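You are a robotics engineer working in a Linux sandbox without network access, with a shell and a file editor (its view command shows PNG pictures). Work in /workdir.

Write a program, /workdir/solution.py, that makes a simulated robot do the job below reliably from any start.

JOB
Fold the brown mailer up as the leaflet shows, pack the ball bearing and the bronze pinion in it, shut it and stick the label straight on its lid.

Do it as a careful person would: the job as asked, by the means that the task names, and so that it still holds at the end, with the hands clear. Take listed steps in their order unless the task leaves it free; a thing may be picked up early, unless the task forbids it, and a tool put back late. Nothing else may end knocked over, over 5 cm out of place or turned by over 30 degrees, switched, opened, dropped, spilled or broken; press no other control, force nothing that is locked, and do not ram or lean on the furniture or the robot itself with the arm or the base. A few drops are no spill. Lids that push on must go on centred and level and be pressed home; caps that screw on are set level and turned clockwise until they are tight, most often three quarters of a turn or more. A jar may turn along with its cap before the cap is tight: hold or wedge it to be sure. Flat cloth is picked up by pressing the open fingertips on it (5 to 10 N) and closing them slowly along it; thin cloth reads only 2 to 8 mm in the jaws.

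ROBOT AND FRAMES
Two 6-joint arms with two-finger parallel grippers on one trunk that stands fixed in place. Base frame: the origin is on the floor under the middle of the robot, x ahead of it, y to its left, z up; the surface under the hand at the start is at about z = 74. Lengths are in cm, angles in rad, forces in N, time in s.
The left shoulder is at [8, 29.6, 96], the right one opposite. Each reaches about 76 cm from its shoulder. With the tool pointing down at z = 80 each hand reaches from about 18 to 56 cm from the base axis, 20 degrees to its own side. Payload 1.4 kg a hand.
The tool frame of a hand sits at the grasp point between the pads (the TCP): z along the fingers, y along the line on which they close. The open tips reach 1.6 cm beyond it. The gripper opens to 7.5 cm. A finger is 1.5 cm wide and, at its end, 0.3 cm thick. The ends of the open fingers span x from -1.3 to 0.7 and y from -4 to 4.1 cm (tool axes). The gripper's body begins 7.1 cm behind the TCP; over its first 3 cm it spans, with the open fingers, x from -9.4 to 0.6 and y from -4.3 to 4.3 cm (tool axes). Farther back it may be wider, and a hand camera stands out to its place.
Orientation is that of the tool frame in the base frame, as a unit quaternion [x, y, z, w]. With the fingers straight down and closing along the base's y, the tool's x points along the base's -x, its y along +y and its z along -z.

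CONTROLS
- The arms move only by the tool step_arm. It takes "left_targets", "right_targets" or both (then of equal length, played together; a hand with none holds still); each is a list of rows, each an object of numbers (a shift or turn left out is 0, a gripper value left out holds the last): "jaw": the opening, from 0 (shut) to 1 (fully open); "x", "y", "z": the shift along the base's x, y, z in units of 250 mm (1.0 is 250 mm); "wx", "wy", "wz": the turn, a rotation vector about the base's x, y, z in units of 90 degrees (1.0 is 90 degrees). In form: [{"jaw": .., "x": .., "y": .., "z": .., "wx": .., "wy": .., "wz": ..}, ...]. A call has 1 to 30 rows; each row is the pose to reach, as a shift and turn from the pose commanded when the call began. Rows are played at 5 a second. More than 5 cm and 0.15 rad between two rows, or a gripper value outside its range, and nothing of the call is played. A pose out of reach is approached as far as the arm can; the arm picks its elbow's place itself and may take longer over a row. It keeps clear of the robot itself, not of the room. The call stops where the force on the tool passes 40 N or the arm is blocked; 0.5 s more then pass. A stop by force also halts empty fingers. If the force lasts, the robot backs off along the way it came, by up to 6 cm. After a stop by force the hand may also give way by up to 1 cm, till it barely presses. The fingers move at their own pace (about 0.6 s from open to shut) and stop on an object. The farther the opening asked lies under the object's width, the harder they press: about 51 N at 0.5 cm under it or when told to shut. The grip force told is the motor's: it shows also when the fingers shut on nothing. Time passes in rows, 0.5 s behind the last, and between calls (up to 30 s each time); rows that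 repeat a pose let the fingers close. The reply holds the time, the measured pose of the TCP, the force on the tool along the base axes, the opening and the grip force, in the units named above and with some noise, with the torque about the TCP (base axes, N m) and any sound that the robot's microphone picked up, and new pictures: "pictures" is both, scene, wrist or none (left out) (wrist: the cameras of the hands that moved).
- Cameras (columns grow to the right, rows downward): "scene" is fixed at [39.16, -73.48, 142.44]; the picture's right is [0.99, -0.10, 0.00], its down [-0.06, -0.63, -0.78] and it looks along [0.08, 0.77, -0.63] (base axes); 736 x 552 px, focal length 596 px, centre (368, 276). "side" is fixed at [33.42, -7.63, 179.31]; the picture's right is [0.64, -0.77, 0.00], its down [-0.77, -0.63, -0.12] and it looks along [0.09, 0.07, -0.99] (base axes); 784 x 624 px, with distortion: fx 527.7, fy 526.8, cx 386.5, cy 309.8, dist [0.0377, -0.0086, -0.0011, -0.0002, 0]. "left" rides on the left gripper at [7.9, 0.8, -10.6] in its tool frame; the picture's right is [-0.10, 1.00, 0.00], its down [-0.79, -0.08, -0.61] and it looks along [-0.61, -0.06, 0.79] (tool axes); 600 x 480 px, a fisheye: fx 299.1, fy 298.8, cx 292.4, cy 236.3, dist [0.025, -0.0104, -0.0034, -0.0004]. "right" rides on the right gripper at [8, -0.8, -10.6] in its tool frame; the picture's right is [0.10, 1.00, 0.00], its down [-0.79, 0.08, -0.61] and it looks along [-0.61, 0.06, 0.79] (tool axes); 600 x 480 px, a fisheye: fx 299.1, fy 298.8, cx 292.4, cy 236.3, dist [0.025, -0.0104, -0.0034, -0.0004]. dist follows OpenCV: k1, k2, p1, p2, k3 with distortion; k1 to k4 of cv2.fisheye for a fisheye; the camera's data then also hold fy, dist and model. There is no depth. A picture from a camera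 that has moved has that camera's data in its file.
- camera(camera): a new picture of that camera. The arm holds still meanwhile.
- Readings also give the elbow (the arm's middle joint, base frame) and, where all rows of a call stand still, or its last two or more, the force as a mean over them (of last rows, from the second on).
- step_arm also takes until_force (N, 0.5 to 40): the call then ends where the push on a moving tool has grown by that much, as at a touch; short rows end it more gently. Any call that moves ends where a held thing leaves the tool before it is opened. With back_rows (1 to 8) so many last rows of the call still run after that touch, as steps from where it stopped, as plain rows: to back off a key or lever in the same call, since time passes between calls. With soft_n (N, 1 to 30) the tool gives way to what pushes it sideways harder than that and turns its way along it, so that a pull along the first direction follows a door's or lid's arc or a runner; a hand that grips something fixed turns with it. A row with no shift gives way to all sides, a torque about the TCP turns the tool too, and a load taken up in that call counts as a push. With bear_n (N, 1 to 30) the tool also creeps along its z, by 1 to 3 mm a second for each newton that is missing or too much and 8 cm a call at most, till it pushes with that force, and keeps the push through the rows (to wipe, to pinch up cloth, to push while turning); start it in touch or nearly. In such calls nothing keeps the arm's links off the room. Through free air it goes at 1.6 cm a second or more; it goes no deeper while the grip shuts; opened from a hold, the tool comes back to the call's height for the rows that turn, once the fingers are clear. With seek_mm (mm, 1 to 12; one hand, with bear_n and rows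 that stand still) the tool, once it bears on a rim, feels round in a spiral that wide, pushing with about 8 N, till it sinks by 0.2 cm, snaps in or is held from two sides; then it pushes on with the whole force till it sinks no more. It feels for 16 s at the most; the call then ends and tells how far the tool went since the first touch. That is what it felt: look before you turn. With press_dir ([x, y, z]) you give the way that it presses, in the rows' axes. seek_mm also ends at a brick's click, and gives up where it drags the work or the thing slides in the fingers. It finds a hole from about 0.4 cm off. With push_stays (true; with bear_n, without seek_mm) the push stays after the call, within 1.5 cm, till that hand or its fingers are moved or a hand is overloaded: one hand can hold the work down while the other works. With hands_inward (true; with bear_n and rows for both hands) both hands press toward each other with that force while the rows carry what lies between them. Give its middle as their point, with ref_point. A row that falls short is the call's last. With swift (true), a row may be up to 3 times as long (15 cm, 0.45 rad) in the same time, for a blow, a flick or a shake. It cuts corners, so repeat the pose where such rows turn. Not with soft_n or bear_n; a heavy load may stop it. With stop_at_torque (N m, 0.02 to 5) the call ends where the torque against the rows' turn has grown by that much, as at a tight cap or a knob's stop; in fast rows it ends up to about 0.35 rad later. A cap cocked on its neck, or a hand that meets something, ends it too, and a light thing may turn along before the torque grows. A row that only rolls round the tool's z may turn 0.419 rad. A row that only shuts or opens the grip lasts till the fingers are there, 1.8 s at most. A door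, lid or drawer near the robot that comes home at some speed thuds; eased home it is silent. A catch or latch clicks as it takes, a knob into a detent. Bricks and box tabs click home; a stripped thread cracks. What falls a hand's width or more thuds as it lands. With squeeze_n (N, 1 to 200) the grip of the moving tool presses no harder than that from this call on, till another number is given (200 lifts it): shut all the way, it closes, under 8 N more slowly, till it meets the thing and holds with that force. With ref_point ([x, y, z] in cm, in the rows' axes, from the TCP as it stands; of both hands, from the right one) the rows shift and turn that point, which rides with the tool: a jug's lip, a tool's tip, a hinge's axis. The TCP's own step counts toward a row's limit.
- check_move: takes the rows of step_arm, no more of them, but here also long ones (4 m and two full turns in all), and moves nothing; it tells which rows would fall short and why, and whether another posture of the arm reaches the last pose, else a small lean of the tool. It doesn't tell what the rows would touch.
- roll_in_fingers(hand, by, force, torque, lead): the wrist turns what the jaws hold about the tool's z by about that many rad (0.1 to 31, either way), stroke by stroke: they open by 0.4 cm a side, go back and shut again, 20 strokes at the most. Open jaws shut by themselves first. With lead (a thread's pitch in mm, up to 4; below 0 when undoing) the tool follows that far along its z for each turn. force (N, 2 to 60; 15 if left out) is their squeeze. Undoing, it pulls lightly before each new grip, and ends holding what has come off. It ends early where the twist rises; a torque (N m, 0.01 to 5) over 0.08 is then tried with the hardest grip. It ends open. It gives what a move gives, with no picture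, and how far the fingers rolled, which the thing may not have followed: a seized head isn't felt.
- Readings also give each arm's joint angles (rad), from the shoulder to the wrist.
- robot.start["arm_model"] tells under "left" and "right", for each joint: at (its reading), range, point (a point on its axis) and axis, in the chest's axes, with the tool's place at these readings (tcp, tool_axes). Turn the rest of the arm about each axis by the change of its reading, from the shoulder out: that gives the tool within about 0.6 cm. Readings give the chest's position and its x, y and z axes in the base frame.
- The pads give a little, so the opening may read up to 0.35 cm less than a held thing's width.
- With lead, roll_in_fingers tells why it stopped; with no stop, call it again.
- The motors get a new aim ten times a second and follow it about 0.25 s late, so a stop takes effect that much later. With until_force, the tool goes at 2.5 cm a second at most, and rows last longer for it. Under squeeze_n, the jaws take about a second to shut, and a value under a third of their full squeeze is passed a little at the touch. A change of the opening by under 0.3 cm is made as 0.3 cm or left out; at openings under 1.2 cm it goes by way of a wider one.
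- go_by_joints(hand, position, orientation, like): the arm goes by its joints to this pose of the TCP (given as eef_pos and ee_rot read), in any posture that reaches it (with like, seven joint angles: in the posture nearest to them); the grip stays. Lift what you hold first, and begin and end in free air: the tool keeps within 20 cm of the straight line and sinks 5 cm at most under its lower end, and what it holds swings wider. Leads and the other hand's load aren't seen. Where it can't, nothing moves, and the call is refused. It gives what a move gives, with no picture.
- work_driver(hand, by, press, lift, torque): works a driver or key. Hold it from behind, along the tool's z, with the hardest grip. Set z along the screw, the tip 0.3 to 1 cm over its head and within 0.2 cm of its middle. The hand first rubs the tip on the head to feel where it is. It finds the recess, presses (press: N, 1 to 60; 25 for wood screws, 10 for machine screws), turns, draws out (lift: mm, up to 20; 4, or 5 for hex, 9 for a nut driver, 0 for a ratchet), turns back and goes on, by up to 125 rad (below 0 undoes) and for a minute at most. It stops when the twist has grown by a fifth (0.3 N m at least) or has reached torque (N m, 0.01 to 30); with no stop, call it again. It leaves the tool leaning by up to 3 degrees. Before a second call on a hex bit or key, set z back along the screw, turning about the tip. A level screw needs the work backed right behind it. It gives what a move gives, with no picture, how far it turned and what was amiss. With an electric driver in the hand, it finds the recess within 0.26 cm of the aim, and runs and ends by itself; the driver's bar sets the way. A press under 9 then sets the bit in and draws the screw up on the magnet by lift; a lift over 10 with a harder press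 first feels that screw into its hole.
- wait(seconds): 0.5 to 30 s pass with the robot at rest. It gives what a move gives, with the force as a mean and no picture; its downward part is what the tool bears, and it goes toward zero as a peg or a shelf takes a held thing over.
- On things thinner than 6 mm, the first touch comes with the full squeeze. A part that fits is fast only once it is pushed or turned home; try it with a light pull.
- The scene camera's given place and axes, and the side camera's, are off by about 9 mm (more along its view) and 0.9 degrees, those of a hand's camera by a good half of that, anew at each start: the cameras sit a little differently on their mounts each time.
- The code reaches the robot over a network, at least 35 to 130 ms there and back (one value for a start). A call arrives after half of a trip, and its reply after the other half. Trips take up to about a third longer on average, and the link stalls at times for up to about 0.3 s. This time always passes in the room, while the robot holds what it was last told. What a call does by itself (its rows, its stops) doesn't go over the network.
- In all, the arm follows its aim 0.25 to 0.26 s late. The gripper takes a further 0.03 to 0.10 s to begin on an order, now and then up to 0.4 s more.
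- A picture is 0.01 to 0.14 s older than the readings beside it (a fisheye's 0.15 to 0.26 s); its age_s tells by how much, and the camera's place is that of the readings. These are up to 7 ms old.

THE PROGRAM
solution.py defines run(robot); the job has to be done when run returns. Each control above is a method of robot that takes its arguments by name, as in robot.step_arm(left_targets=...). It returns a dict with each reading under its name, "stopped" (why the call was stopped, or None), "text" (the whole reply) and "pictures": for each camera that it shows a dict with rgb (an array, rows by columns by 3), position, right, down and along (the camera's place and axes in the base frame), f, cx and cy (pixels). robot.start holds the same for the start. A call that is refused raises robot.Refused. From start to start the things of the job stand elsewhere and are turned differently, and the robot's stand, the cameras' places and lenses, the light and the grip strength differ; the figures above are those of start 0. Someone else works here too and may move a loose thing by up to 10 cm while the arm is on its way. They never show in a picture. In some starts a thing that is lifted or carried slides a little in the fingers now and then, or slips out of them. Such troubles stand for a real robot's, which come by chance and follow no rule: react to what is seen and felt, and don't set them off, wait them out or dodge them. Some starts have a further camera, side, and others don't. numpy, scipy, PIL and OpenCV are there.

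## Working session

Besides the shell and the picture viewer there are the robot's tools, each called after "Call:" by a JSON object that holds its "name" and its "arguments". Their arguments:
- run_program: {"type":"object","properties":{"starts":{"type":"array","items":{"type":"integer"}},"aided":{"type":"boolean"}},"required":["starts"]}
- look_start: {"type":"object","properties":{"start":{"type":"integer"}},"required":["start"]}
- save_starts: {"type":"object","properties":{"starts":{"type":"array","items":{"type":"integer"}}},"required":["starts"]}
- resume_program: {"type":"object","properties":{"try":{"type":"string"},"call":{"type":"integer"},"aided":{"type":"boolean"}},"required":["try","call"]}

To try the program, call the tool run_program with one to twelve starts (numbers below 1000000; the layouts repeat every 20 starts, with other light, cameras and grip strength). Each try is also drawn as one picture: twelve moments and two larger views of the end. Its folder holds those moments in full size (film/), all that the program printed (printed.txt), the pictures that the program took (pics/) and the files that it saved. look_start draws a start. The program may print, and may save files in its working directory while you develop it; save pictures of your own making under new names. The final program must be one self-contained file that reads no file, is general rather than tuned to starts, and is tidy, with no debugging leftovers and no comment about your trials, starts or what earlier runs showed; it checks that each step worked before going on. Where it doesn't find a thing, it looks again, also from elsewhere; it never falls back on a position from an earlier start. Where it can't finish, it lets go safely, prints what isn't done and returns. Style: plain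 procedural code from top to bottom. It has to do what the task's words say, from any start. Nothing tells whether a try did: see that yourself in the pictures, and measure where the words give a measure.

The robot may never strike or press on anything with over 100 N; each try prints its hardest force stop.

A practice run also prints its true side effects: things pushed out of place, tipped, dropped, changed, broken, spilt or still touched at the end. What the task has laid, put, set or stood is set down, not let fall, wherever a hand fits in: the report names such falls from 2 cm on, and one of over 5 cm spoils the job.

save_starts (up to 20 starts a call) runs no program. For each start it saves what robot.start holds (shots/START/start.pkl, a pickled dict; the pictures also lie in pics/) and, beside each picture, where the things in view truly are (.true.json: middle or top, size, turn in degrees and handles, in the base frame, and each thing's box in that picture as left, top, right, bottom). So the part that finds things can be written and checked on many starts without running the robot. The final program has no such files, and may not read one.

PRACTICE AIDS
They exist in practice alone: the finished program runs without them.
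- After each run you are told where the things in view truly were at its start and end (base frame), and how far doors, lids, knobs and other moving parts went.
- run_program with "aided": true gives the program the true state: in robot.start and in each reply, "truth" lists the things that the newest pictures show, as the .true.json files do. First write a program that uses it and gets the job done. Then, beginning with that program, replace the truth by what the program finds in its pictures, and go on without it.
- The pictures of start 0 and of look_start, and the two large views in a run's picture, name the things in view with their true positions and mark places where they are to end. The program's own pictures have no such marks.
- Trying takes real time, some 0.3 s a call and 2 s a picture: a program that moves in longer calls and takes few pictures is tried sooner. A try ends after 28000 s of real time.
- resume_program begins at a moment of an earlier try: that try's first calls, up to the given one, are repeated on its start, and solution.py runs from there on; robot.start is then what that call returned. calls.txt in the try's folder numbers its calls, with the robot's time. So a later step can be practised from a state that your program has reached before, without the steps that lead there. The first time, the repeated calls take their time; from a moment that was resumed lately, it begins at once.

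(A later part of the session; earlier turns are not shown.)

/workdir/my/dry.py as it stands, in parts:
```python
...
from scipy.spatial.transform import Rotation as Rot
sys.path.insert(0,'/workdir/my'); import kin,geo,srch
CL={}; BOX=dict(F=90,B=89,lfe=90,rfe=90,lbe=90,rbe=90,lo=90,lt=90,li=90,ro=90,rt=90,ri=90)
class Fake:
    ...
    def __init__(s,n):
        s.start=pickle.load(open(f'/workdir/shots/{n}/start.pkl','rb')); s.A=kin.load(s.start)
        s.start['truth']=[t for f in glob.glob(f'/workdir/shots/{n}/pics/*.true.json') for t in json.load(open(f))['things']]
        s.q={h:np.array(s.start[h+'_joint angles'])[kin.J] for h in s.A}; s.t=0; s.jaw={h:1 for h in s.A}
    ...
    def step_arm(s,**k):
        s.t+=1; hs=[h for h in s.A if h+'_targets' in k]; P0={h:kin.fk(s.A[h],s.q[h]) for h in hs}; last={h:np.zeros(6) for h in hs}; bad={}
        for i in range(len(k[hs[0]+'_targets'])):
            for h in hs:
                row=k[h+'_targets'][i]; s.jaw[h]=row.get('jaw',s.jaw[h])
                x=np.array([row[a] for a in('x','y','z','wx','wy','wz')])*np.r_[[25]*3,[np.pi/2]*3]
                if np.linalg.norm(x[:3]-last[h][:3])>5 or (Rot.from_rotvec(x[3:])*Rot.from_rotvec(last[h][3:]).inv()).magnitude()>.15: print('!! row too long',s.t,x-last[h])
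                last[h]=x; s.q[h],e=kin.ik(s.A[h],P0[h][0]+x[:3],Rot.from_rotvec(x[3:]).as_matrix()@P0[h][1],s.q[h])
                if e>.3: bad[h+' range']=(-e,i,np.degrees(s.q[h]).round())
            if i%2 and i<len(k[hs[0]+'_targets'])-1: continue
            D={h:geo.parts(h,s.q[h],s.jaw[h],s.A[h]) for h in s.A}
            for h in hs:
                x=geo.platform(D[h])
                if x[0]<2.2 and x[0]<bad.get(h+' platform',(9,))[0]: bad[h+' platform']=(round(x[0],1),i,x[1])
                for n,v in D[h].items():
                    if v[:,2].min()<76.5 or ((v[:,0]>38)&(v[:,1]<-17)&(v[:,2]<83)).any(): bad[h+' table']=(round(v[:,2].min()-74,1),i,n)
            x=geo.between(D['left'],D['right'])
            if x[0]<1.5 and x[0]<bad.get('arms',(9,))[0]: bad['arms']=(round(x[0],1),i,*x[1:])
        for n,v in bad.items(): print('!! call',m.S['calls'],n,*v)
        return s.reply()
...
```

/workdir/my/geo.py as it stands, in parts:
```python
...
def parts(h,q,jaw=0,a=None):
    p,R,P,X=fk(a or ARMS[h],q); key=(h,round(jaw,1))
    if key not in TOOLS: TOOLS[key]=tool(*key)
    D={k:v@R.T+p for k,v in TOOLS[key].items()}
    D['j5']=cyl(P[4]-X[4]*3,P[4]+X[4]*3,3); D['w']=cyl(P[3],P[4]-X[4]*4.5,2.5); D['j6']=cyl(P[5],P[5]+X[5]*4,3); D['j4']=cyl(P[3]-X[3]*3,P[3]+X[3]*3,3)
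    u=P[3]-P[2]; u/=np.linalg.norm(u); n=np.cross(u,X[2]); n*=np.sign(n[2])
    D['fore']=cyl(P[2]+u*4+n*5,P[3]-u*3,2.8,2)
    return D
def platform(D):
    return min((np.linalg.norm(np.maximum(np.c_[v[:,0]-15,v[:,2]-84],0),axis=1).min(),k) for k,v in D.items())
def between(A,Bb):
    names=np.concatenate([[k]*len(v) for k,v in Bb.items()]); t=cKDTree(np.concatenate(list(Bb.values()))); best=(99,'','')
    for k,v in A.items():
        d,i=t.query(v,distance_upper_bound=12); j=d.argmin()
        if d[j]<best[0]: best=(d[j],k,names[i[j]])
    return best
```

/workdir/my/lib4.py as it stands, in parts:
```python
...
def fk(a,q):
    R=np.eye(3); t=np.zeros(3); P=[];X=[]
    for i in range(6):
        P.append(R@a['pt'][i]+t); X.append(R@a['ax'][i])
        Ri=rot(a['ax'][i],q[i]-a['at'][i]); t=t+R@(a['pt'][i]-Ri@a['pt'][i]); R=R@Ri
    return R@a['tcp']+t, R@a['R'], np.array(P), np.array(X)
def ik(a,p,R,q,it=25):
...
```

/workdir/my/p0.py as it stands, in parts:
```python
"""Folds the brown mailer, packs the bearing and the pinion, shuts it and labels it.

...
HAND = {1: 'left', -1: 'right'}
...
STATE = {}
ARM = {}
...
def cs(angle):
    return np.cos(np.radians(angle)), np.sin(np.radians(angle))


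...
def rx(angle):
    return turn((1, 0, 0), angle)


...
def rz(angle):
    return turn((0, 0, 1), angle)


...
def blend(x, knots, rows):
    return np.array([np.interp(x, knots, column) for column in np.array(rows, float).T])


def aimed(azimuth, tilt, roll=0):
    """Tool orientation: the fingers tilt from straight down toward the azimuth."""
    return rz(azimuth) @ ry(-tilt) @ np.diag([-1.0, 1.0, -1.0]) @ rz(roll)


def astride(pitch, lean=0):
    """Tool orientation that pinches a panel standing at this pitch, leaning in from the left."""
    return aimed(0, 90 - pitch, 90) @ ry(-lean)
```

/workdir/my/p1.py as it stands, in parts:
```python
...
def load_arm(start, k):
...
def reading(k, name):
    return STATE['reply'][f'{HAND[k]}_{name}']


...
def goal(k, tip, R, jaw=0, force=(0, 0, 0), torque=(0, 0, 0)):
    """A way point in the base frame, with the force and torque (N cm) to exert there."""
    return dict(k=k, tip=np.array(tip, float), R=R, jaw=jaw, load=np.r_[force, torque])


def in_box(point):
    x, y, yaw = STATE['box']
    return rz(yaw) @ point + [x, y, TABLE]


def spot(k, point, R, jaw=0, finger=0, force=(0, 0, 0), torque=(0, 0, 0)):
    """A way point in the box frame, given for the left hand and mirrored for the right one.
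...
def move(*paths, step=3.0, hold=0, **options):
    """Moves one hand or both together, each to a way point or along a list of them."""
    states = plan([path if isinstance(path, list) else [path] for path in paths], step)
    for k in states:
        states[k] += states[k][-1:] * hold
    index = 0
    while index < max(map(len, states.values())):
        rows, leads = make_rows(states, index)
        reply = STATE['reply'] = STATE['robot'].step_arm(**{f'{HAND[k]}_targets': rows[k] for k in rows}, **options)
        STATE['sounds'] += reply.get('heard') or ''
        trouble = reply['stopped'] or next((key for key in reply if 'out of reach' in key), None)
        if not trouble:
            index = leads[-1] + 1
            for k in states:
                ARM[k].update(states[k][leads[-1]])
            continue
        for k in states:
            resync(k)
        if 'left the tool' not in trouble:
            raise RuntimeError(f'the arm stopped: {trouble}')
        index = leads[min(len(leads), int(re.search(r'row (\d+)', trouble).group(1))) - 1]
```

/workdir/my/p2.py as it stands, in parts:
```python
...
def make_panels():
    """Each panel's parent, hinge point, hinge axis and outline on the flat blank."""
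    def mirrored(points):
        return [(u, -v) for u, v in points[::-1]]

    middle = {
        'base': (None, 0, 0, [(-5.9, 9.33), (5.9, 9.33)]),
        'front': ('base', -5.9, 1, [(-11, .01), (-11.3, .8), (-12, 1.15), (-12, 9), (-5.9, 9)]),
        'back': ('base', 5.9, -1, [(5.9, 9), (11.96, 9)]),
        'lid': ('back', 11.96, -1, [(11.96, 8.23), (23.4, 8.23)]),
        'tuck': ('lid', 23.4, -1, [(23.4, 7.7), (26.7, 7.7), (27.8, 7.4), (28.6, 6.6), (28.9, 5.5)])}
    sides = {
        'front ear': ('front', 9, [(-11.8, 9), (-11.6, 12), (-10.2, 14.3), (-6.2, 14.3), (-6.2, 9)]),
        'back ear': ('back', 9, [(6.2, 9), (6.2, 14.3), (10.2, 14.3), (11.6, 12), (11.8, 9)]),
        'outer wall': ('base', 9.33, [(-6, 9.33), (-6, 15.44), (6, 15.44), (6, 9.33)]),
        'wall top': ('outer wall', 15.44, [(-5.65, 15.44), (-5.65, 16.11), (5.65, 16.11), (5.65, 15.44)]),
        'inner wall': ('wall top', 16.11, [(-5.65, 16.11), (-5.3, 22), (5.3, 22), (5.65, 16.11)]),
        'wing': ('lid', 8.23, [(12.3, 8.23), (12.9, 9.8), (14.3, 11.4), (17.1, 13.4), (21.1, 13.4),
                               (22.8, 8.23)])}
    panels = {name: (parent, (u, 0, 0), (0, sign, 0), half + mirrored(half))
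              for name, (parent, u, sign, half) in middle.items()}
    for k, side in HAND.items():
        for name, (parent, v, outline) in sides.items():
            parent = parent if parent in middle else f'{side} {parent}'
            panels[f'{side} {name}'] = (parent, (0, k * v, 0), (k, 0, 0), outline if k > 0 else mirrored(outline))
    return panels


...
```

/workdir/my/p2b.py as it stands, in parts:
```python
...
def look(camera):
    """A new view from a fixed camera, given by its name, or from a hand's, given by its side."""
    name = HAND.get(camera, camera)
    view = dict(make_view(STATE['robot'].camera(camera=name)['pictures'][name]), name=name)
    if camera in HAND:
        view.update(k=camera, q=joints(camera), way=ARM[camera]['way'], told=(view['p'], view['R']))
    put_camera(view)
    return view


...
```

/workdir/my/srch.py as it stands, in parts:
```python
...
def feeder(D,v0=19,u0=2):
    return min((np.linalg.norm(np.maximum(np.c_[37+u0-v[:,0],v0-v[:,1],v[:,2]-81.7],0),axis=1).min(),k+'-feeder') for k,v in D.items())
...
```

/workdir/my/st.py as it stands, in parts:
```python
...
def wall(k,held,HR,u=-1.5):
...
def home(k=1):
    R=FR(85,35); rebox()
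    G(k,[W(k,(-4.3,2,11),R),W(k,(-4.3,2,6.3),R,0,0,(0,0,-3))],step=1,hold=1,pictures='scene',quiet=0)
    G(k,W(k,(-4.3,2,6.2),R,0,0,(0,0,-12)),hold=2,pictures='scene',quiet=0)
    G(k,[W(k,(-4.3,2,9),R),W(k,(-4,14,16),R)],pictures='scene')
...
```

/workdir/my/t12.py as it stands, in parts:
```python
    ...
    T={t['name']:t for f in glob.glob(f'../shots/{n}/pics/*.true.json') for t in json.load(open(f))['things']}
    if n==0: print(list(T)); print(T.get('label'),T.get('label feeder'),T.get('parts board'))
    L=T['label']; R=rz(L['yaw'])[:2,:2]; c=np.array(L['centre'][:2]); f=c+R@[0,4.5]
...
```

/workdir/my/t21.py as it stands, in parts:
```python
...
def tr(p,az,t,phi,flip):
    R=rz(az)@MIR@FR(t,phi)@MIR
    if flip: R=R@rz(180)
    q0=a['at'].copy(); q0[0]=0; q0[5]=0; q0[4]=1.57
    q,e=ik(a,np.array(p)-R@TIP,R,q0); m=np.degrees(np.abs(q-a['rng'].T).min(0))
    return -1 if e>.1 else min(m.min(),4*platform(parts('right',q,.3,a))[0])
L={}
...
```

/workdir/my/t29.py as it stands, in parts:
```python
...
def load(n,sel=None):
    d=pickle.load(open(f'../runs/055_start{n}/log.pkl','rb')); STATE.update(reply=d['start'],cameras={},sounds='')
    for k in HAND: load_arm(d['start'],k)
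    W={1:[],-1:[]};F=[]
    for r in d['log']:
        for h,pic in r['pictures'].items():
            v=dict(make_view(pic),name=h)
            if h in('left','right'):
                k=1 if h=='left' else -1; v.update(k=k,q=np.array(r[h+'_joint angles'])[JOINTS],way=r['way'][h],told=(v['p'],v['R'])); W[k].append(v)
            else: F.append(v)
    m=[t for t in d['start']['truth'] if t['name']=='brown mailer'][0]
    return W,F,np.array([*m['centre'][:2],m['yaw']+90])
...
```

```bash
cd /workdir/my; cat > p3.py <<'E'
# ---------------------------------------------------------------- folding

PRESSER = aimed(-90, 38, -90)
FRONT_GRIP = astride(87, 38)
EAR_GRIP = aimed(0, 32)
WALL_GRIP = aimed(0, 25)
EARS = np.array([0.6, 9, 1.8])
WALL = np.array([-1, 9, 2.5])


def down(force):
    return np.array([0, 0, -force])


def both(path, **options):
    move(path(1), path(-1), **options)


def require(condition, trouble):
    if not condition:
        raise RuntimeError(trouble)


def survey():
    """Finds the blank and looks at it from the arms' working postures, to calibrate on it."""
    postures = [
        ((-2, 8, 16), aimed(-20, 20)), ((0, 9, 5), WALL_GRIP), ((2.5, 9, 6), aimed(0, 50)),
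        ((6, 8, 13), aimed(-10, 65)), ((8, 8, 13), aimed(-50, 60)), ((4, 8, 12), aimed(-90, 58)),
        ((-2, 14, 11), rx(-45) @ WALL_GRIP), ((0, 2, 8), aimed(-40, 25)), ((2, 8, 6), aimed(-40, 50, -45)),
        ((1.3, 1.5, 6), PRESSER), ((20, 7, 10), aimed(-76, 54, -75)), ((2, 2, 14), aimed(-118, 32, -78)),
        ((0, 9, 6), aimed(-75, 20, -75)), ((-2, 8, 14), aimed(-30, 20)), ((-6, 4, 7), FRONT_GRIP),
        ((-10, 4.5, 7), astride(60)), ((-3, 3, 9), astride(42, 35)), ((4, 3, 16), astride(108, 58)),
        ((6, 0, 19), astride(90, 38)), ((13, 0, 13), astride(12, 36)), ((0, 2, 10), astride(28)),
        ((6, 10, 12), rz(-50) @ astride(28)), ((6, 10, 12), rz(-50) @ astride(50)), ((-2, 8, 16), aimed(-20, 20))]
    names = [name for name in ('scene', 'side') if name in STATE['robot'].start['pictures']]
    for _ in range(3):
        STATE.update(box=WORKPLACE, cameras={}, folds={})
        both(lambda k: spot(k, (-5, 28, 20), aimed(-20, 15), 1))
        box = search([look(name) for name in names], WORKPLACE, {}, [(2.5, 8, 10, 8), (.8, 3, 3, 3), (.3, 2, 1, 2)])
        views = []
        for k in HAND:
            for point, R in postures:
                move(spot(k, point, R, 1), hold=1)
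                views.append(look(k))
            move(spot(k, (-5, 28, 20), aimed(-20, 15), 1))
        if calibrate(views, [look(name) for name in names], box):
            STATE['edge'] = table_edge(views)
            return
    raise RuntimeError('the flat mailer is not to be made out')


def drag_to_edge():
    """Slides the blank under two fingertips till its front wall overhangs the table's edge."""
    target, R, press = np.array([STATE['edge'] + 9.3, 3.5, 0]), aimed(-75, 20, -75), 9
    for _ in range(4):
        both(lambda k: spot(k, (0, 9, 5), R))
        locate()
        if np.all(np.abs(STATE['box'] - target) < [0.5, 1.2, 3]):
            return
        both(lambda k: [spot(k, (0, 9, 5), R), spot(k, (0, 9, 0.3), R), spot(k, (0, 9, 0), R, force=down(press))],
             hold=1)
        starts = {k: spot(k, (0, 9, 0), R) for k in HAND}
        STATE['box'] = target

        def slide(k):
            end = spot(k, (0, 9, 0), R)
            way = end['tip'] - starts[k]['tip']
            force = 0.55 * press * way / np.linalg.norm(way) + down(press)
            return [goal(k, point['tip'], point['R'], force=force) for point in (starts[k], end)]

        both(slide, step=0.6, hold=1)
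        both(lambda k: spot(k, (0, 9, 0), R))
    raise RuntimeError('the blank does not slide to the edge')


def hold_down(u, v, force, R=PRESSER):
    """The right hand's way down onto a point of the flat blank."""
    return [spot(-1, (u, v, 2.5), R), spot(-1, (u, v, 0.3), R), spot(-1, (u, v, 0.1), R, force=down(force))]


def let_up(u, v, height, R=PRESSER):
    return [spot(-1, (u, v, 0.3), R), spot(-1, (u, v, height), R)]


def under_front(u, z=-1.5):
    return spot(1, (u, 4.5, z), astride(60), 1, -1)


def crease_back():
    """Lifts the blank by its front edge against the held back wall, so that the lid stays off the table."""
    def lift(angle, effort=1):
        c, s = cs(angle)
        force = effort * np.interp(angle, [0, 8], [1.5, 2]) * np.array([s, 0, c]) + 1.3 * np.array([c, 0, -s])
        return spot(1, (5.9 - 17.7 * c, 4.5, 17.7 * s) + 2 * astride(60)[:, 2], astride(60), 1, -1, force)

    move(under_front(-12.6, 6), hold_down(9.5, 1.5, 25)[0])
    move([under_front(-12.6), under_front(-11.2)], hold_down(9.5, 1.5, 25)[1:])
    move([lift(angle) for angle in range(0, 56, 5)], hold=1)
    move([lift(angle, 0.3) for angle in range(50, -1, -5)] + [under_front(-11.4)], hold=1)
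    move(let_up(9.5, 1.5, 4) + [spot(-1, (1.3, 1.5, 4), PRESSER)] + hold_down(1.3, 1.5, 27))
    locate({'back': 13})


def fold_front():
    """Folds the front wall over flat, from where it springs back to upright."""
    def sweep(angle, effort=1):
        c, s = cs(angle)
        R = astride(np.interp(angle, [60, 120], [60, 80]), np.interp(angle, [20, 55], [0, 28]))
        push = np.interp(angle, [0, 10, 60, 120], [3, 5, 5.5, 4.5]) * np.array([s, 0, c])
        inward = np.interp(angle, [0, 40, 90, 130, 180], [2, 0, 0, 2, 0]) * np.array([c, 0, -s])
        point = ((-5.9 - 6.1 * c, 4.5, 6.1 * s) + astride(60)[:, 2] * (1.8 - angle / 120) if angle < 60 else
                 (-5.9 - 4.8 * c - 0.3 * s, 4.5, 4.8 * s + 0.15 - 0.3 * c))
        return spot(1, point, R, 1, -1, effort * (push + inward))

    move([under_front(-12.6), under_front(-11.2)] + [sweep(angle) for angle in range(0, 181, 5)])
    move(sweep(180, 3.5), hold=3)
    move([sweep(angle, 0) for angle in range(170, 69, -10)] + [spot(1, (-9, 4.5, 9), astride(85, 25))])
    locate({'front': 86})


def fold_back():
    """Raises the back wall by the lid and overbends it, while the right hand holds its side flap."""
    def sweep(angle, effort=1, radius=None, slide=0, offset=0):
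        c, s = cs(angle)
        normal, outward = np.array([-s, 0, c]), np.array([c, 0, s])
        R = aimed(*blend(angle, [13, 45, 75, 100, 112, 148, 160],
                         [(-66, 56, -75), (-76, 54, -75), (-88, 44, -72), (-105, 34, -72), (-118, 32, -78),
                          (-125, 22, -80), (-120, 15, -80)]))
        r, v, depth, gap = ((radius, np.interp(radius, [5, 15], [-2, 2]), 0, 0.4) if radius else
                            blend(angle, [75, 95, 120], [(19.3, 7.7, 2.2, .8), (18.5, 5, 0, .5), (15, 2, 0, .4)]))
        force = (normal - slide * outward) * effort * np.interp(angle, [10, 30, 130, 160], [10, 22, 28, 45]) / r
        return spot(1, (5.9, v, 0.15) + r * outward + depth * R[:, 2] - gap * normal + offset, R, force=force)

    holder = aimed(-25, 25, -25)
    move([spot(1, (-2, 14, 14), aimed(-40, 30, 20)), sweep(13, 0, offset=(0, 4, 5))],
         let_up(1.3, 1.5, 10) + [spot(-1, (1, 19, 9), holder)])
    move(sweep(13, 0, offset=(0, 4, -1.4)), hold_down(1, 19, 25, holder))
    move(sweep(13, 0, offset=(0, 0, -1.4)))
    move([sweep(angle) for angle in range(15, 121, 5)])
    move([sweep(122, 1, radius, 0.6) for radius in np.arange(14.5, 4.4, -1)], hold=1)
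    move([sweep(angle, 1, 4.5) for angle in range(125, 163, 3)])
    move(sweep(164, 2.5, 4.5), hold=2)
    move([sweep(angle, 0.3, 4.5) for angle in range(155, 119, -5)]
         + [sweep(angle, 0, radius) for angle, radius in ((115, 8), (110, 12), (100, 16), (90, 18))]
         + [sweep(80, 0), sweep(75, 0), spot(1, (11, 12, 20), aimed(-80, 35, -70))])
    move(let_up(1, 19, 8, holder))
    locate({'back': 84})


def on_front(k, z=3, jaw=0, force=0):
    return spot(k, (-6.1, 4, z), FRONT_GRIP, jaw, force=down(force))


def hold_front(k):
    move([spot(k, (-4, 14, 13), aimed(-10, 20, 50), 0.6), on_front(k, 9, 0.6), on_front(k, 3, 0.6)])
    move(on_front(k), hold=4)
    move(on_front(k, force=12))
    require(0.08 < reading(k, 'width') < 0.45, 'the front wall is not in the jaws')


def release_front(k):
    move(on_front(k))
    move(on_front(k, 3, 0.5), hold=3)
    move([spot(k, (-6.1, 7.5, 8.5), FRONT_GRIP, 0.5), spot(k, (-4, 16, 14), FRONT_GRIP, 0.5)])


def fold_back_ear(k):
    def sweep(angle, effort=1):
        c, s = cs(angle)
        R = aimed(*blend(angle, [-30, 0, 30, 55, 80, 105, 135, 163],
                         [(-110, 35, -85), (-88, 42, -70), (-70, 50, -60), (-55, 50, -55), (-40, 50, -45),
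                          (-25, 50, -30), (-25, 50, -30), (-12, 48, -25)]))
        force = np.array([-c, -s, 0]) * effort * np.interp(angle, [-30, 30, 160], [0, 1.2, 2])
        return spot(k, (6.05 - 4.4 * s + 0.5 * c, 9 + 4.4 * c + 0.5 * s, 1.6), R, force=force)

    move([spot(k, point, aimed(-105, 30, -85)) for point in ((11, 16, 12), (11.5, 13, 1.6))])
    move([sweep(angle) for angle in range(-30, 61, 10)])
    move([sweep(angle) for angle in (*range(70, 161, 10), 164)], hold=1)
    move([sweep(angle, 0) for angle in range(150, 59, -15)] + [spot(k, (1, 14, 9), aimed(-40, 35, -20))])


def fold_front_ear(k):
    """One finger sweeps the ear round, and then the jaws squeeze it flat on the front wall."""
    R = astride(88, 35)

    def sweep(u, v, force=(0, 0, 0)):
        return spot(k, (u, v, 3.2), R, max(0, u + 7) / 7.5, 1, force)

    move([spot(k, (-10.5, 10, 9), R), sweep(-10.5, 10)])
    move([sweep(-9, 11, (1, 1, 0)), sweep(-7, 12, (1.5, 0, 0)), sweep(-5, 12, (1.5, 0, 0)),
          sweep(-3.3, 11.3, (1, -1, 0)), sweep(-2.7, 9.5, (0, -1.5, 0)), sweep(-2.7, 6, (-0.5, -1.5, 0))],
         step=0.7, hold=1)
    move([sweep(-4.5, 6), spot(k, (-5.55, 6, 3.2), R, 0.19)], step=0.5, hold=3)
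    move([sweep(-4.5, 6), sweep(-2.7, 6), sweep(-2.7, 9), sweep(-2.7, 11)], step=1, hold=1)
    move([spot(k, (-2.7, 11, 9), R, 0.55, 1), spot(k, (-4, 16, 14), FRONT_GRIP, 0.6)])


def fold_ears(k):
    """Folds in both ears of one side while the other hand holds the front wall."""
    hold_front(-k)
    fold_back_ear(k)
    fold_front_ear(k)
    locate({f'{HAND[k]} back ear': 85, f'{HAND[k]} front ear': 86, 'back': 68})
    if k > 0:
        release_front(-k)
        locate()


def hold_ears():
    """The right hand pulls the back wall upright by its ear and then grips both ears together."""
    R = aimed(0, 40)
    move([spot(-1, (0, 10, 10), R, 0.5), spot(-1, (3.6, 9.2, 4), R, 0.5)])
    move(spot(-1, (3.6, 9.2, 4), R), hold=5, squeeze_n=12)
    move([spot(-1, (2.6, 9, 3), R, force=(-0.7, 0, -1)), spot(-1, (1.8, 9, 1.8), R, force=(-1, 0, -5))],
         step=0.5, hold=1)
    move(spot(-1, (1.8, 9, 1.8), R, 0.3), hold=2)
    move(spot(-1, EARS, EAR_GRIP, 0.3))
    move(spot(-1, EARS, EAR_GRIP), hold=5, squeeze_n=200)
    require(0.08 < reading(-1, 'width') < 0.8, 'the ears are not in the jaws')
    release_front(1)
    locate({'back': 85})


def roll_wall(k, held, grip):
    """Raises a side wall and rolls it over the ears, while the other hand holds the far side."""
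    def leaning(lean):
        return rx(-lean) @ WALL_GRIP

    def rise(angle):
        c, s = cs(angle)
        r, depth, gap = blend(angle, [45, 75], [(12.7, 2, 0.9), (11, 0, 0.45)])
        normal = np.array([0, -s, c])
        return spot(k, (-1.5, 9.33 + r * c, 0.14 + r * s) + depth * leaning(45)[:, 2] - gap * normal, leaning(45),
                    force=normal * np.interp(angle, [0, 90], [8, 19]) / r)

    def roll(angle):
        (c, s), (half_c, half_s) = cs(angle), cs(angle / 2)
        point = np.array([-1.5, 9.33 - 0.67 * half_s - 4.5 * s + 0.25 * c, 6.25 + 0.67 * half_c + 4.5 * c + 0.25 * s])
        lean = np.interp(angle, [0, 60, 110, 155], [45, 30, 22, 0])
        width = (np.interp(angle, [70, 100], [10.6, 9.5]) - point[1]) / cs(lean)[0]
        force = blend(angle, range(0, 181, 30), [(0, -3, 0), (0, -3, -1.7), (0, -2.2, -3.2), (0, -1.5, -4),
                                                 (0, -2, -3.3), (0, -3, -2), (0, -3, 0)])
        return spot(k, point, leaning(lean), max(0, width) / 7.5, -1, force)

    move([spot(k, (-1.5, 24, 12), leaning(30)), spot(k, (-1.5, 25, 1.2), leaning(45))],
         spot(-k, held + [0, 0, 1.2], rx(-6) @ grip))
    move(spot(k, (-1.5, 20.3, 1), leaning(45)))
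    move([rise(angle) for angle in (12, 15, 20)], spot(-k, held + [0, 0, 0.2], grip))
    move([rise(angle) for angle in range(25, 91, 5)], hold=1)
    move([roll(angle) for angle in range(0, 91, 6)], hold=1)
    move([roll(angle) for angle in range(95, 156, 5)], hold=1)
    STATE['sounds'] = ''
    move(spot(k, (-1.5, 7.9, 0.5), WALL_GRIP, 0.42, force=down(5)), step=0.5, hold=2)
    move(spot(k, (-1.5, 8.6, 0.5), WALL_GRIP, force=down(1)), hold=4, squeeze_n=200)
    locate({f'{HAND[k]} {name}': angle for name, angle in (('outer wall', 90), ('wall top', 75), ('inner wall', 105))})


def latch_wall(k):
    """Presses the rolled wall down with the palm and loosens the jaws, so that its tabs click home."""
    R = aimed(0, 50)

    def palm(z, jaw, force):
        return spot(k, (2.5, 9, z), R, jaw, 0, down(force), np.cross(R @ [0.5, 0, -8.3], down(force)))

    move(spot(k, (-1.5, 9, 0.8), WALL_GRIP, 0.17), hold=2)
    move([spot(k, (0, 9, 2), aimed(0, 35), 0.17), palm(2.1, 0.17, 0), palm(1.5, 0.17, 3)], hold=1)
    for force in (15, 18, 22, 25):
        move(palm(1.5, 0, 3), hold=4, squeeze_n=20)
        move(palm(1.3, 0, force), hold=1)
        move(palm(1.3, 0.2, force), hold=4, squeeze_n=200)
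        move(palm(1.5, 0.2, 3))
        if STATE['sounds'].count('click') >= 2:
            break
    move(palm(2.3, 0.25, 0))
    require('click' in STATE['sounds'], 'the tabs do not click')
    locate({f'{HAND[k]} wall top': 90, f'{HAND[k]} inner wall': 89, 'back': 88, 'front': 89})
    move(spot(k, WALL, WALL_GRIP, 0.25))
    move(spot(k, WALL, WALL_GRIP), hold=4)


def release_ears():
    move(spot(-1, EARS, EAR_GRIP, 0.3), hold=3)
    move([spot(-1, (-1, 9, 9), EAR_GRIP, 0.3), spot(-1, (-1.5, 16, 12), EAR_GRIP)])
    locate()


def carry_box():
    """Takes the box by both side walls from the table's edge to where it is packed."""
    lifted = WALL + [0, 0, 0.7]
    both(lambda k: spot(k, lifted, WALL_GRIP))
    STATE['box'] = PACKING_PLACE
    both(lambda k: [spot(k, lifted, WALL_GRIP), spot(k, WALL, WALL_GRIP, force=down(1))], step=1.5, hold=1)
    both(lambda k: spot(k, WALL, WALL_GRIP, 0.3), hold=2)
    both(lambda k: [spot(k, (-1, 9, 9), WALL_GRIP, 0.3), spot(k, (-6, 20, 15), WALL_GRIP, 1)])
    locate()


E
cat > p4.py <<'E'
# ---------------------------------------------------------------- packing and shutting

def pack(name, u, v, tilt):
    diameter, weight = PARTS[name]['diameter'], (0, 0, PARTS[name]['weight'])
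    move([spot(1, (-3, 20, 10), WALL_GRIP, 1), goal(1, (46, 34, 87), aimed(0, 5), 1)], hold=1)
    centre = find_part(name)
    R, upright = aimed(np.degrees(np.arctan2(centre[1] - 29.6, centre[0] - 8)), tilt), aimed(0, tilt)
    move([goal(1, centre + [0, 0, 9], R, 1), goal(1, centre + [0, 0, 4], R, 1)], hold=1)
    centre = find_part(name)
    grasp = centre - [0, 0, 0.4]
    move([goal(1, grasp + [0, 0, 3], R, 1), goal(1, grasp, R, 1)], step=1, hold=1)
    move(goal(1, grasp, R), hold=3, squeeze_n=200)
    require(abs(reading(1, 'width') - diameter) < 0.6, f'the {name} is not in the jaws')
    move([goal(1, grasp + [0, 0, 3], R, force=weight), goal(1, in_box((u - 1.5, 20, 9)), R, force=weight),
          spot(1, (u - 1.5, v + 2, 9), upright, force=weight), spot(1, (u - 0.5, v, 7.5), upright, force=weight)])
    locate()
    move([spot(1, (u, v, 1.5), upright, force=weight), spot(1, (u, v, 0.7), upright, force=down(2))], step=1, hold=1)
    jaw = (diameter + 0.6) / 7.5
    move(spot(1, (u, v, 0.7), upright, jaw), hold=3)
    move([spot(1, (u - 0.3, 0.8 * v, 4), upright, jaw), spot(1, (u - 1.5, 0.8 * v, 9), upright, jaw)], step=2)
    locate()


def fold_wings():
    """Both hands crease the lid's wings in a pinch, then sweep them round and squeeze them flat."""
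    def on_lid(v, ahead):
        return 6.11 - ahead, v, 12.4

    def tool(angle):
        return aimed(angle - 90, 58 + angle / 11)

    def pinch(k, angle, radius, jaw=0, twist=0):
        c, s = cs(angle)
        return spot(k, on_lid(8.23 + radius * c, radius * s), tool(angle), jaw, torque=(0, 0, twist))

    def sweep(k, angle, effort=1):
        c, s = cs(angle)
        r = np.interp(angle, [90, 150], [3.4, 2.6])
        ahead = r * s - 0.3 * c
        force = np.array([-max(c, 0), -s, 0]) * effort * np.interp(angle, [45, 95], [0, 11]) / r
        return spot(k, on_lid(8.23 + r * c + 0.3 * s, ahead), tool(0), max(0, ahead + 0.8) / 7.5, -1, force)

    both(lambda k: [spot(k, (0, 20, 17), aimed(-45, 40), 0.5), pinch(k, 0, 8, 0.5), pinch(k, 0, 2, 0.5)])
    both(lambda k: pinch(k, 0, 2), hold=4)
    require(all(0.08 < reading(k, 'width') < 0.45 for k in HAND), 'the wings are not in the jaws')
    both(lambda k: [pinch(k, angle, 2, 0, min(angle, 15)) for angle in range(10, 91, 10)], hold=2)
    both(lambda k: [pinch(k, angle, 2) for angle in range(80, 39, -10)] + [pinch(k, 40, 2, 0.3)], hold=2)
    both(lambda k: [pinch(k, 40, 7, 0.3), pinch(k, 0, 7)])
    locate({'left wing': 42, 'right wing': 42, 'lid': 0})
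    both(lambda k: [sweep(k, angle) for angle in range(0, 91, 10)], hold=1)
    both(lambda k: [sweep(k, angle) for angle in range(100, 141, 10)], hold=1)
    both(lambda k: [sweep(k, 155, 0.5), spot(k, on_lid(5.63, 0.3), tool(0), 0.07)], hold=4)
    both(lambda k: [sweep(k, angle, 0) for angle in range(150, 69, -20)], hold=1)
    both(lambda k: [spot(k, on_lid(15, 3), tool(0), 0.55, -1), spot(k, (2, 20, 18), aimed(-45, 40))])
    locate({'left wing': 93, 'right wing': 93})


def on_tuck(opening, bend, radius, v, outside):
    """A point by the tuck flap, with the lid open and the flap bent by these angles."""
    (lid_c, lid_s), (c, s) = cs(opening), cs(opening - bend)
    return np.array([5.9 - 11.44 * lid_c - radius * c + outside * s, v, 6.2 + 11.44 * lid_s + radius * s + outside * c])


def fold_tuck():
    """The right hand bends the tuck flap while it leans the lid back; the left holds the box down."""
    def pinch(opening, bend, jaw=0, effort=0, radius=2):
        c, s = cs(opening)
        return spot(-1, on_tuck(opening, bend, radius, 0, 0), astride(opening - bend, 36), jaw, 0,
                    3.2 * effort * np.array([s, 0, c]), (0, -20 * effort, 0))

    def holder(point, force=0):
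        return spot(1, point, astride(65, 52), force=down(force))

    move([spot(-1, (2, 16, 24), astride(80, 45), 0.5), spot(-1, on_tuck(91, 0, 4, 11, 0), astride(91, 50), 0.5),
          spot(-1, on_tuck(91, 0, 2.5, 4, 0), astride(91, 45), 0.5), pinch(91, 0, 0.5)],
         [holder((-3, 14, 12)), holder((-2.5, 7.3, 8)), holder((-2.5, 7.3, 5.9))])
    move(pinch(91, 0), holder((-2.5, 7.3, 5.9), 15), hold=5)
    require(0.08 < reading(-1, 'width') < 0.45, 'the tuck flap is not in the jaws')
    move([pinch(91 + 59 * part, 142 * part, 0, min(1, 8 * part)) for part in np.linspace(0.05, 1, 20)], hold=2)
    move([pinch(150 - 65 * part, 142 - 67 * part, 0, 1 - 1.3 * part) for part in np.linspace(0.1, 1, 10)], hold=1)
    move(pinch(88, 74, 0.35), hold=2)
    move([pinch(88, 74, 0.35, 0, 7), spot(-1, (-4, 16, 20), astride(50, 45))],
         [holder((-2.5, 7.3, 5.9)), holder((-3, 12, 10))])
    locate({'tuck': 73, 'lid': -3})


def close_lid():
    """The left jaws straddle the lid's corner, keep the flap bent, guide it in and press the lid home."""
    def straddle(opening, bend, gap=0, force=(0, 0, 0)):
        pitch = opening + 22
        across, normal = (np.array([s, 0, c]) for c, s in (cs(pitch), cs(opening)))
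        point = on_tuck(opening, bend, 3.7, 3, 0.14)
        width = (0.14 + gap - (point - on_tuck(opening, 0, 0, 3, 0)) @ normal) / (across @ normal)
        return spot(1, point + across * width / 2, astride(pitch, np.interp(pitch, [60, 110], [35, 58])),
                    min(1, width / 7.5), 0, force)

    def bending(bend):
        c, s = cs(88 - bend)
        force = np.interp(bend, [72, 142], [0, 19]) * np.interp(bend, [100, 124], [1, 0.3]) / 3.7
        return straddle(88, bend, np.interp(bend, [75, 124], [1.3, 0]), -force * np.array([s, 0, c]))

    def lowering(opening):
        c, s = cs(opening)
        return straddle(opening, 124, 0, np.interp(opening, [40, 80], [0.5, 2]) * np.array([c, 0, -s])
                        - np.interp(opening, [70, 88], [1.75, 0]) * np.array([s, 0, c]))

    def pressing(opening, force, width=6.5, pitch=88):
        return spot(1, on_tuck(opening, 0, -3.4, 3, 0.14), astride(pitch, 35), width / 7.5, 1, down(force))

    move([spot(1, (-2, 16, 21), astride(90, 55), 0.7), straddle(88, 45, 2), straddle(88, 60, 1.5)])
    move([bending(bend) for bend in range(70, 125, 6)], hold=2)
    move([lowering(opening) for opening in range(84, 17, -4)], hold=1)
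    move([pressing(19, 3, 3.6, 55), pressing(17, 3, 4, 65), pressing(15, 3, 4.8, 75), pressing(13, 3, 6.5, 86)], hold=1)
    move([pressing(opening, 4) for opening in (10, 7, 4, 0)], hold=1)
    move(pressing(0, 10), hold=2)
    move([pressing(5, 0), pressing(20, 0)])
    move([spot(1, point, astride(85, 35), 0.9) for point in ((-4, 8, 16), (-4, 16, 18))])
    locate({'lid': 91, 'tuck': 88})


E
cat > p5.py <<'E'
# ---------------------------------------------------------------- the job

WORKPLACE = np.array([40, 2, 0.0])
PACKING_PLACE = np.array([43.5, 1, 13.0])
PARTS = {'ball bearing': dict(diameter=5.2, height=1.6, weight=1.3),
         'bronze pinion': dict(diameter=5.5, height=1.7, weight=2.7)}
STEPS = [
    ('find the mailer', survey), ('slide it to the edge', drag_to_edge), ('crease the back wall', crease_back),
    ('fold the front wall', fold_front), ('fold the back wall', fold_back),
    ('fold the left ears', fold_ears, 1), ('fold the right ears', fold_ears, -1), ('hold the ears', hold_ears),
    ('roll the left wall', roll_wall, 1, EARS, EAR_GRIP), ('latch the left wall', latch_wall, 1),
    ('let go of the ears', release_ears),
    ('roll the right wall', roll_wall, -1, WALL, WALL_GRIP), ('latch the right wall', latch_wall, -1),
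    ('set the box down', carry_box),
    ('pack the ball bearing', pack, 'ball bearing', 1.9, 2.3, 42),
    ('pack the bronze pinion', pack, 'bronze pinion', -1.6, -2.3, 23),
    ('fold the wings', fold_wings), ('fold the tuck flap', fold_tuck), ('shut the lid', close_lid)]


def prepare(robot):
    STATE.update(robot=robot, reply=robot.start, sounds='')
    for k in HAND:
        load_arm(robot.start, k)


def run(robot):
    prepare(robot)
    for index, (_, step, *arguments) in enumerate(STEPS):
        try:
            step(*arguments)
        except (RuntimeError, robot.Refused) as trouble:
            print(f'Stopped, as {trouble}. Not done:', ', '.join(left[0] for left in STEPS[index:]))
            return
E
cat > dry2.py <<'E'
"""dry run of the assembled program; usage: dry2.py START [python statements]"""
import sys,pickle,json,glob,numpy as np
from scipy.spatial.transform import Rotation as Rot
sys.path.insert(0,'/workdir/my'); import kin,geo,srch
from parts import source
exec(source())
np.set_printoptions(precision=1,suppress=True,linewidth=200)
SH={'front':'F','back':'B','lid':'LID','tuck':'tuck'}
for s in('left','right'):
    for n,c in(('front ear','fe'),('back ear','be'),('outer wall','o'),('wall top','t'),('inner wall','i'),('wing','w')): SH[f'{s} {n}']=s[0]+c
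CUR=['']; WORST={}
def warn(key,val,*more):
    k=(CUR[0],key)
    if k not in WORST or val<WORST[k][0]: WORST[k]=(round(float(val),1),*more)
class Fake:
    class Refused(Exception): pass
    def __init__(s,n):
        s.start=pickle.load(open(f'/workdir/shots/{n}/start.pkl','rb')); s.A=kin.load(s.start)
        s.T={t['name']:t for f in glob.glob(f'/workdir/shots/{n}/pics/*.true.json') for t in json.load(open(f))['things']}
        s.q={h:np.array(s.start[h+'_joint angles'])[kin.J] for h in s.A}; s.t=0; s.jaw={h:1 for h in s.A}
        f=s.T['label feeder']; s.feeder=(np.array(f['centre']),rz(f['yaw']+90))
    def reply(s):
        r=dict(s.start); r['pictures']={}; r['heard']='click, click'
        for h in s.A: r[h+'_joint angles']=list(np.insert(s.q[h],2,0))
        return r
    def step_arm(s,**k):
        s.t+=1; hs=[h for h in s.A if h+'_targets' in k]; P0={h:kin.fk(s.A[h],s.q[h]) for h in hs}; last={h:np.zeros(6) for h in hs}
        for i in range(len(k[hs[0]+'_targets'])):
            for h in hs:
                row=k[h+'_targets'][i]; s.jaw[h]=row.get('jaw',s.jaw[h])
                x=np.array([row[a] for a in('x','y','z','wx','wy','wz')])*np.r_[[25]*3,[np.pi/2]*3]
                if np.linalg.norm(x[:3]-last[h][:3])>5 or (Rot.from_rotvec(x[3:])*Rot.from_rotvec(last[h][3:]).inv()).magnitude()>.15: warn('row too long',0,s.t)
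                last[h]=x; s.q[h],e=kin.ik(s.A[h],P0[h][0]+x[:3],Rot.from_rotvec(x[3:]).as_matrix()@P0[h][1],s.q[h])
                if e>.3: warn(h+' range',-e,s.t,np.degrees(s.q[h]).round())
            if i%3 and i<len(k[hs[0]+'_targets'])-1: continue
            D={h:geo.parts(h,s.q[h],s.jaw[h],s.A[h]) for h in s.A}
            for h in hs:
                x=geo.platform(D[h])
                if x[0]<2.2: warn(h+' platform',x[0],s.t,x[1])
                for n,v in D[h].items():
                    if n not in('fm','fp') and v[v[:,0]>28,2].min(initial=99)<74.7: warn(h+' table',v[:,2].min()-74,s.t,n)
                    d=np.linalg.norm(np.maximum(abs((v-s.feeder[0])@s.feeder[1])-[6,6,3.75],0),axis=1).min()
                    if d<1.5: warn(h+' feeder',d,s.t,n)
            x=geo.between(D['left'],D['right'])
            if x[0]<1.5: warn('arms',x[0],s.t,*x[1:])
        return s.reply()
_inv=inverse
def inverse(model,tip,R,q):
    q,e=_inv(model,tip,R,q)
    if e>.2: warn('IK '+('l' if model is ARM[1]['real'] else 'r'),-e,robot.t+1,np.degrees(q).round())
    return q,e
def locate(folds=None): STATE['folds'].update(folds or {}); STATE['angles']=dict(STATE['folds'])
def look(c): return None
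def search(*a): return None
def table_edge(v): return 28
def require(*a): pass
def calibrate(*a):
    m=robot.T['brown mailer']; STATE['box']=np.array([*m['centre'][:2],m['yaw']+90.]); return True
def find_part(name,*a): return np.array(robot.T[name]['centre'])
robot=Fake(int(sys.argv[1])); SKIP=()
exec(open('/workdir/my/dry_extra.py').read())
if len(sys.argv)>2: exec(sys.argv[2])
prepare(robot)
for i,(text,step,*args) in enumerate(STEPS):
    CUR[0]=f'{i} {text}'; step(*args)
for k,v in WORST.items(): print(*k,*v)
print('calls',robot.t)
E
touch dry_extra.py
cat > parts.py <<'E'
import os
FILES=['p0.py','p1.py','p2.py','p2b.py','p2c.py','p2d.py','p3.py','p4.py','p4b.py','p5.py']
def source():
    d=os.path.dirname(os.path.abspath(__file__))
    return '\n\n\n'.join(open(f'{d}/{f}').read().strip('\n') for f in FILES if os.path.exists(f'{d}/{f}'))+'\n'
E
time python3 dry2.py 2
```

```text
2 crease the back wall right table -5.9 58 plate
4 fold the back wall right table -3.0 66 plate
16 fold the wings IK r -4.5 167 [   5.   70.   29.   85.   33. -106.]
17 fold the tuck flap IK r -54.4 181 [ 35. 115.   5.  85.  74. -85.]
17 fold the tuck flap right table -17.3 183 cam
calls 191
real	0m9.064s
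user	0m9.141s
sys	0m0.088s
```

```bash
cd /workdir/my; sed -i 's/PACKING_PLACE = np.array(\[43.5, 1, 13.0\])/PACKING_PLACE = np.array([41, 3.5, 0.0])/' p5.py; python3 dry2.py 2; cat t19.py | head -30; echo; cat t21.py | head -30
```

```text
2 crease the back wall right table -5.9 58 plate
4 fold the back wall right table -3.0 66 plate
calls 190
from srch import *
BOX=dict(F=90,B=89,lfe=90,rfe=90,lbe=90,rbe=90,lo=90,lt=90,li=90,ro=90,rt=90,ri=90,lw=93,rw=93)
def T2(al,th,r,v,n=.3):
    a=np.array([-cs(al)[0],0,cs(al)[1]]); c,s=cs(al-th); return np.array([5.9,v,6.2])+11.44*a+r*np.array([-c,0,s])+n*np.array([s,0,c])
X,Y=42,3.5
def pl(h,p,R,jaw=0,side=0):
    p=np.array(p,float)-R[:,1]*side*3.75*jaw
    if h=='right': p,R=MIR@p,MIR@R@MIR
    p=p+[X,Y,74]; a=ARMS[h]; q0=a['at'].copy(); q0[0]=.7 if h=='left' else -.7; q0[5]=0; q0[4]=1.57
    q,e=ik(a,p-R@TIP,R,q0); return q,e,parts(h,q,jaw,a)
if __name__=='__main__':
  for h in('right','left'):
   for al,th in((91,0),(120,40),(120,90),(135,110),(135,125),(150,125),(150,140),(165,140),(165,150)):
    C=cloud({**BOX,'LID':91-al,'tuck':th},(X,Y,0)); out=[]
    for phi in(0,15,30,45):
        q,e,D=pl(h,T2(al,th,2,0,0),FR(al-th,phi)); c=clear(D,C)
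        m=np.degrees(np.abs(q-ARMS[h]['rng'].T).min(0))
        out.append(f"{phi}: {'IK!'*int(e>.1)} j{m.argmin()+1}:{m.min():.0f} {c[0]:.1f} {c[1] if c[0]<3 else ''} |")
    print(h,al,th,*out)

from t19 import *
import json,glob
a=ARMS['right']
def tr(p,az,t,phi,flip):
    R=rz(az)@MIR@FR(t,phi)@MIR
    if flip: R=R@rz(180)
    q0=a['at'].copy(); q0[0]=0; q0[5]=0; q0[4]=1.57
    q,e=ik(a,np.array(p)-R@TIP,R,q0); m=np.degrees(np.abs(q-a['rng'].T).min(0))
    return -1 if e>.1 else min(m.min(),4*platform(parts('right',q,.3,a))[0])
L={}
for n in range(20):
    for f in glob.glob(f'/workdir/shots/{n}/pics/*.true.json'):
        for t in json.load(open(f))['things']:
            if t['name']=='label': L[n]=(np.array(t['centre']),t['yaw']+90)
for n,(c,az) in L.items():
    p=c+rz(az)@[-2.6,0,0]; res=[]
    for t in(25,30,35,40,45):
        for phi in(-40,-30,-20,0,20,30):
            for flip in(0,1):
                m=min(tr(p+d,az,t,phi,flip) for d in(rz(az)@[-3,0,0],0))
                if m>12: res.append((t,phi,flip,round(m)))
        if len(res)>2: break
    print(n,p.round(),az,res[:6])
for t in(15,20,25):
  for flip in(0,1): print('box',t,flip,[round(tr((38,1.4,80.8),0,t,phi,flip)) for phi in(-40,-30,-20,0,20,30)])
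```

```bash
cd /workdir/my; cat > t31.py <<'E'
exec(open('t21.py').read().split('for n,(c,az)')[0])
PH=(-50,-40,-30,-20,-10,0,10,20,30,40,50)
print(PH)
for box in((41,3.5,0),(43.5,0.5,13),(44,0,20)):
  for t in(25,35,45):
    for flip in(0,1): print(box,t,flip,[round(min(tr(np.r_[box[:2],80.8]+rz(box[2])@[-2.9+d,-2.1,z],box[2],t,phi,flip) for d,z in((0,0),(-4,0),(0,6)))) for phi in PH])
for n,(c,az) in sorted(L.items(),key=lambda x:x[1][1]):
    if az<0: continue
    p=c+rz(az)@[-2.6,0,0]
    print(n,p.round(),az,*[[round(max(min(tr(p+d,az,t,phi,flip) for d in(rz(az)@[-3,0,0],0)) for t in(25,35))) for phi in PH] for flip in(0,1)])
E
python3 t31.py
```

```text
(-50, -40, -30, -20, -10, 0, 10, 20, 30, 40, 50)
(41, 3.5, 0) 25 0 [-1, -1, 5, 13, 12, 10, 9, 9, 10, 4, -1]
(41, 3.5, 0) 25 1 [-1, -1, -1, -1, -1, -1, -1, 4, -1, -1, -1]
(41, 3.5, 0) 35 0 [-1, -1, 5, 23, 22, 21, 22, 22, 20, 20, 9]
(41, 3.5, 0) 35 1 [-1, -1, -1, -1, -1, -1, -1, -1, 3, 6, 1]
(41, 3.5, 0) 45 0 [-1, -1, 1, 28, 33, 33, 31, 29, 28, 27, 22]
(41, 3.5, 0) 45 1 [-1, -1, -1, -1, -1, -1, -1, -1, -1, 1, 3]
(43.5, 0.5, 13) 25 0 [-1, 17, 20, 21, 19, 18, 19, 12, 3, -1, -1]
(43.5, 0.5, 13) 25 1 [-1, -1, -1, -1, 3, 11, 7, 2, 1, 2, 6]
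(43.5, 0.5, 13) 35 0 [-1, 24, 28, 28, 27, 28, 30, 25, 21, 19, 15]
(43.5, 0.5, 13) 35 1 [-1, -1, -1, -1, -1, 7, 12, 17, 20, 21, 23]
(43.5, 0.5, 13) 45 0 [-1, 20, 36, 37, 38, 39, 37, 31, 26, 24, 24]
(43.5, 0.5, 13) 45 1 [-1, -1, -1, -1, -1, 4, 10, 15, 18, 21, 24]
(44, 0, 20) 25 0 [14, 17, 23, 22, 22, 21, 15, 7, 3, 2, 4]
(44, 0, 20) 25 1 [-1, -1, -1, 6, 14, 10, 6, 5, 8, 14, 20]
(44, 0, 20) 35 0 [20, 24, 30, 29, 29, 31, 26, 22, 20, 21, 24]
(44, 0, 20) 35 1 [-1, -1, -1, 2, 11, 16, 21, 23, 27, 31, 33]
(44, 0, 20) 45 0 [14, 31, 36, 37, 40, 39, 33, 29, 27, 27, 29]
(44, 0, 20) 45 1 [-1, -1, -1, 1, 9, 15, 20, 24, 28, 31, 34]
1 [ 42. -33.  82.] 0.0 [21, 28, 19, 12, 6, 3, 2, 5, 6, -1, -1] [2, 8, 4, 2, 3, 7, 13, 21, 31, 25, 20]
15 [ 46. -32.  82.] 1.0 [21, 30, 29, 21, 16, 13, 12, 13, 13, 4, -1] [7, 16, 13, 11, 12, 15, 20, 28, 35, 26, 20]
17 [ 46. -32.  82.] 6.0 [24, 32, 24, 18, 13, 11, 12, 13, 7, -1, -1] [16, 15, 12, 11, 13, 18, 24, 32, 32, 25, 20]
13 [ 41. -34.  82.] 7.0 [24, 18, 11, 5, 1, 0, 2, 3, -1, -1, -1] [7, 2, -1, 0, 4, 10, 18, 28, 29, 24, 21]
9 [ 47. -35.  82.] 12.0 [32, 25, 19, 15, 14, 14, 11, 2, -1, -1, -1] [16, 13, 13, 15, 20, 27, 35, 36, 29, 24, 21]
11 [ 44. -31.  82.] 12.0 [26, 24, 17, 12, 8, 7, 9, 9, -1, -1, -1] [13, 9, 7, 7, 11, 16, 24, 33, 30, 24, 20]
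19 [ 46. -34.  82.] 16.0 [27, 20, 15, 11, 10, 10, 6, -1, -1, -1, -1] [11, 10, 10, 14, 19, 27, 36, 34, 28, 24, 16]
18 [ 43. -35.  82.] 18.0 [16, 11, 7, 4, 4, 4, -1, -1, -1, -1, -1] [3, 3, 5, 9, 16, 25, 35, 32, 28, 25, 9]
2 [ 45. -34.  82.] 20.0 [18, 15, 11, 9, 9, 8, -1, -1, -1, -1, -1] [8, 8, 10, 14, 20, 29, 39, 32, 28, 25, 7]
6 [ 46. -28.  82.] 22.0 [29, 22, 17, 13, 11, 13, 9, -1, -1, -1, -1] [13, 11, 11, 14, 19, 26, 34, 35, 28, 24, 21]
14 [ 48. -34.  82.] 22.0 [19, 18, 18, 15, 10, 8, -1, -1, -1, -1, -1] [13, 15, 17, 22, 28, 37, 39, 32, 28, 25, -1]
10 [ 45. -32.  82.] 30.0 [7, 6, 9, 8, 5, 1, -1, -1, -1, -1, -1] [2, 8, 12, 17, 25, 35, 36, 31, 28, 19, -1]
16 [ 46. -31.  82.] 32.0 [5, 6, 10, 9, 5, -1, -1, -1, -1, -1, -1] [3, 10, 14, 20, 28, 38, 35, 31, 28, 15, -1]
0 [ 45. -35.  82.] 36.0 [-1, -1, 4, 0, -1, -1, -1, -1, -1, -1, -1] [1, 13, 19, 27, 37, 37, 33, 31, 20, -1, -1]
```

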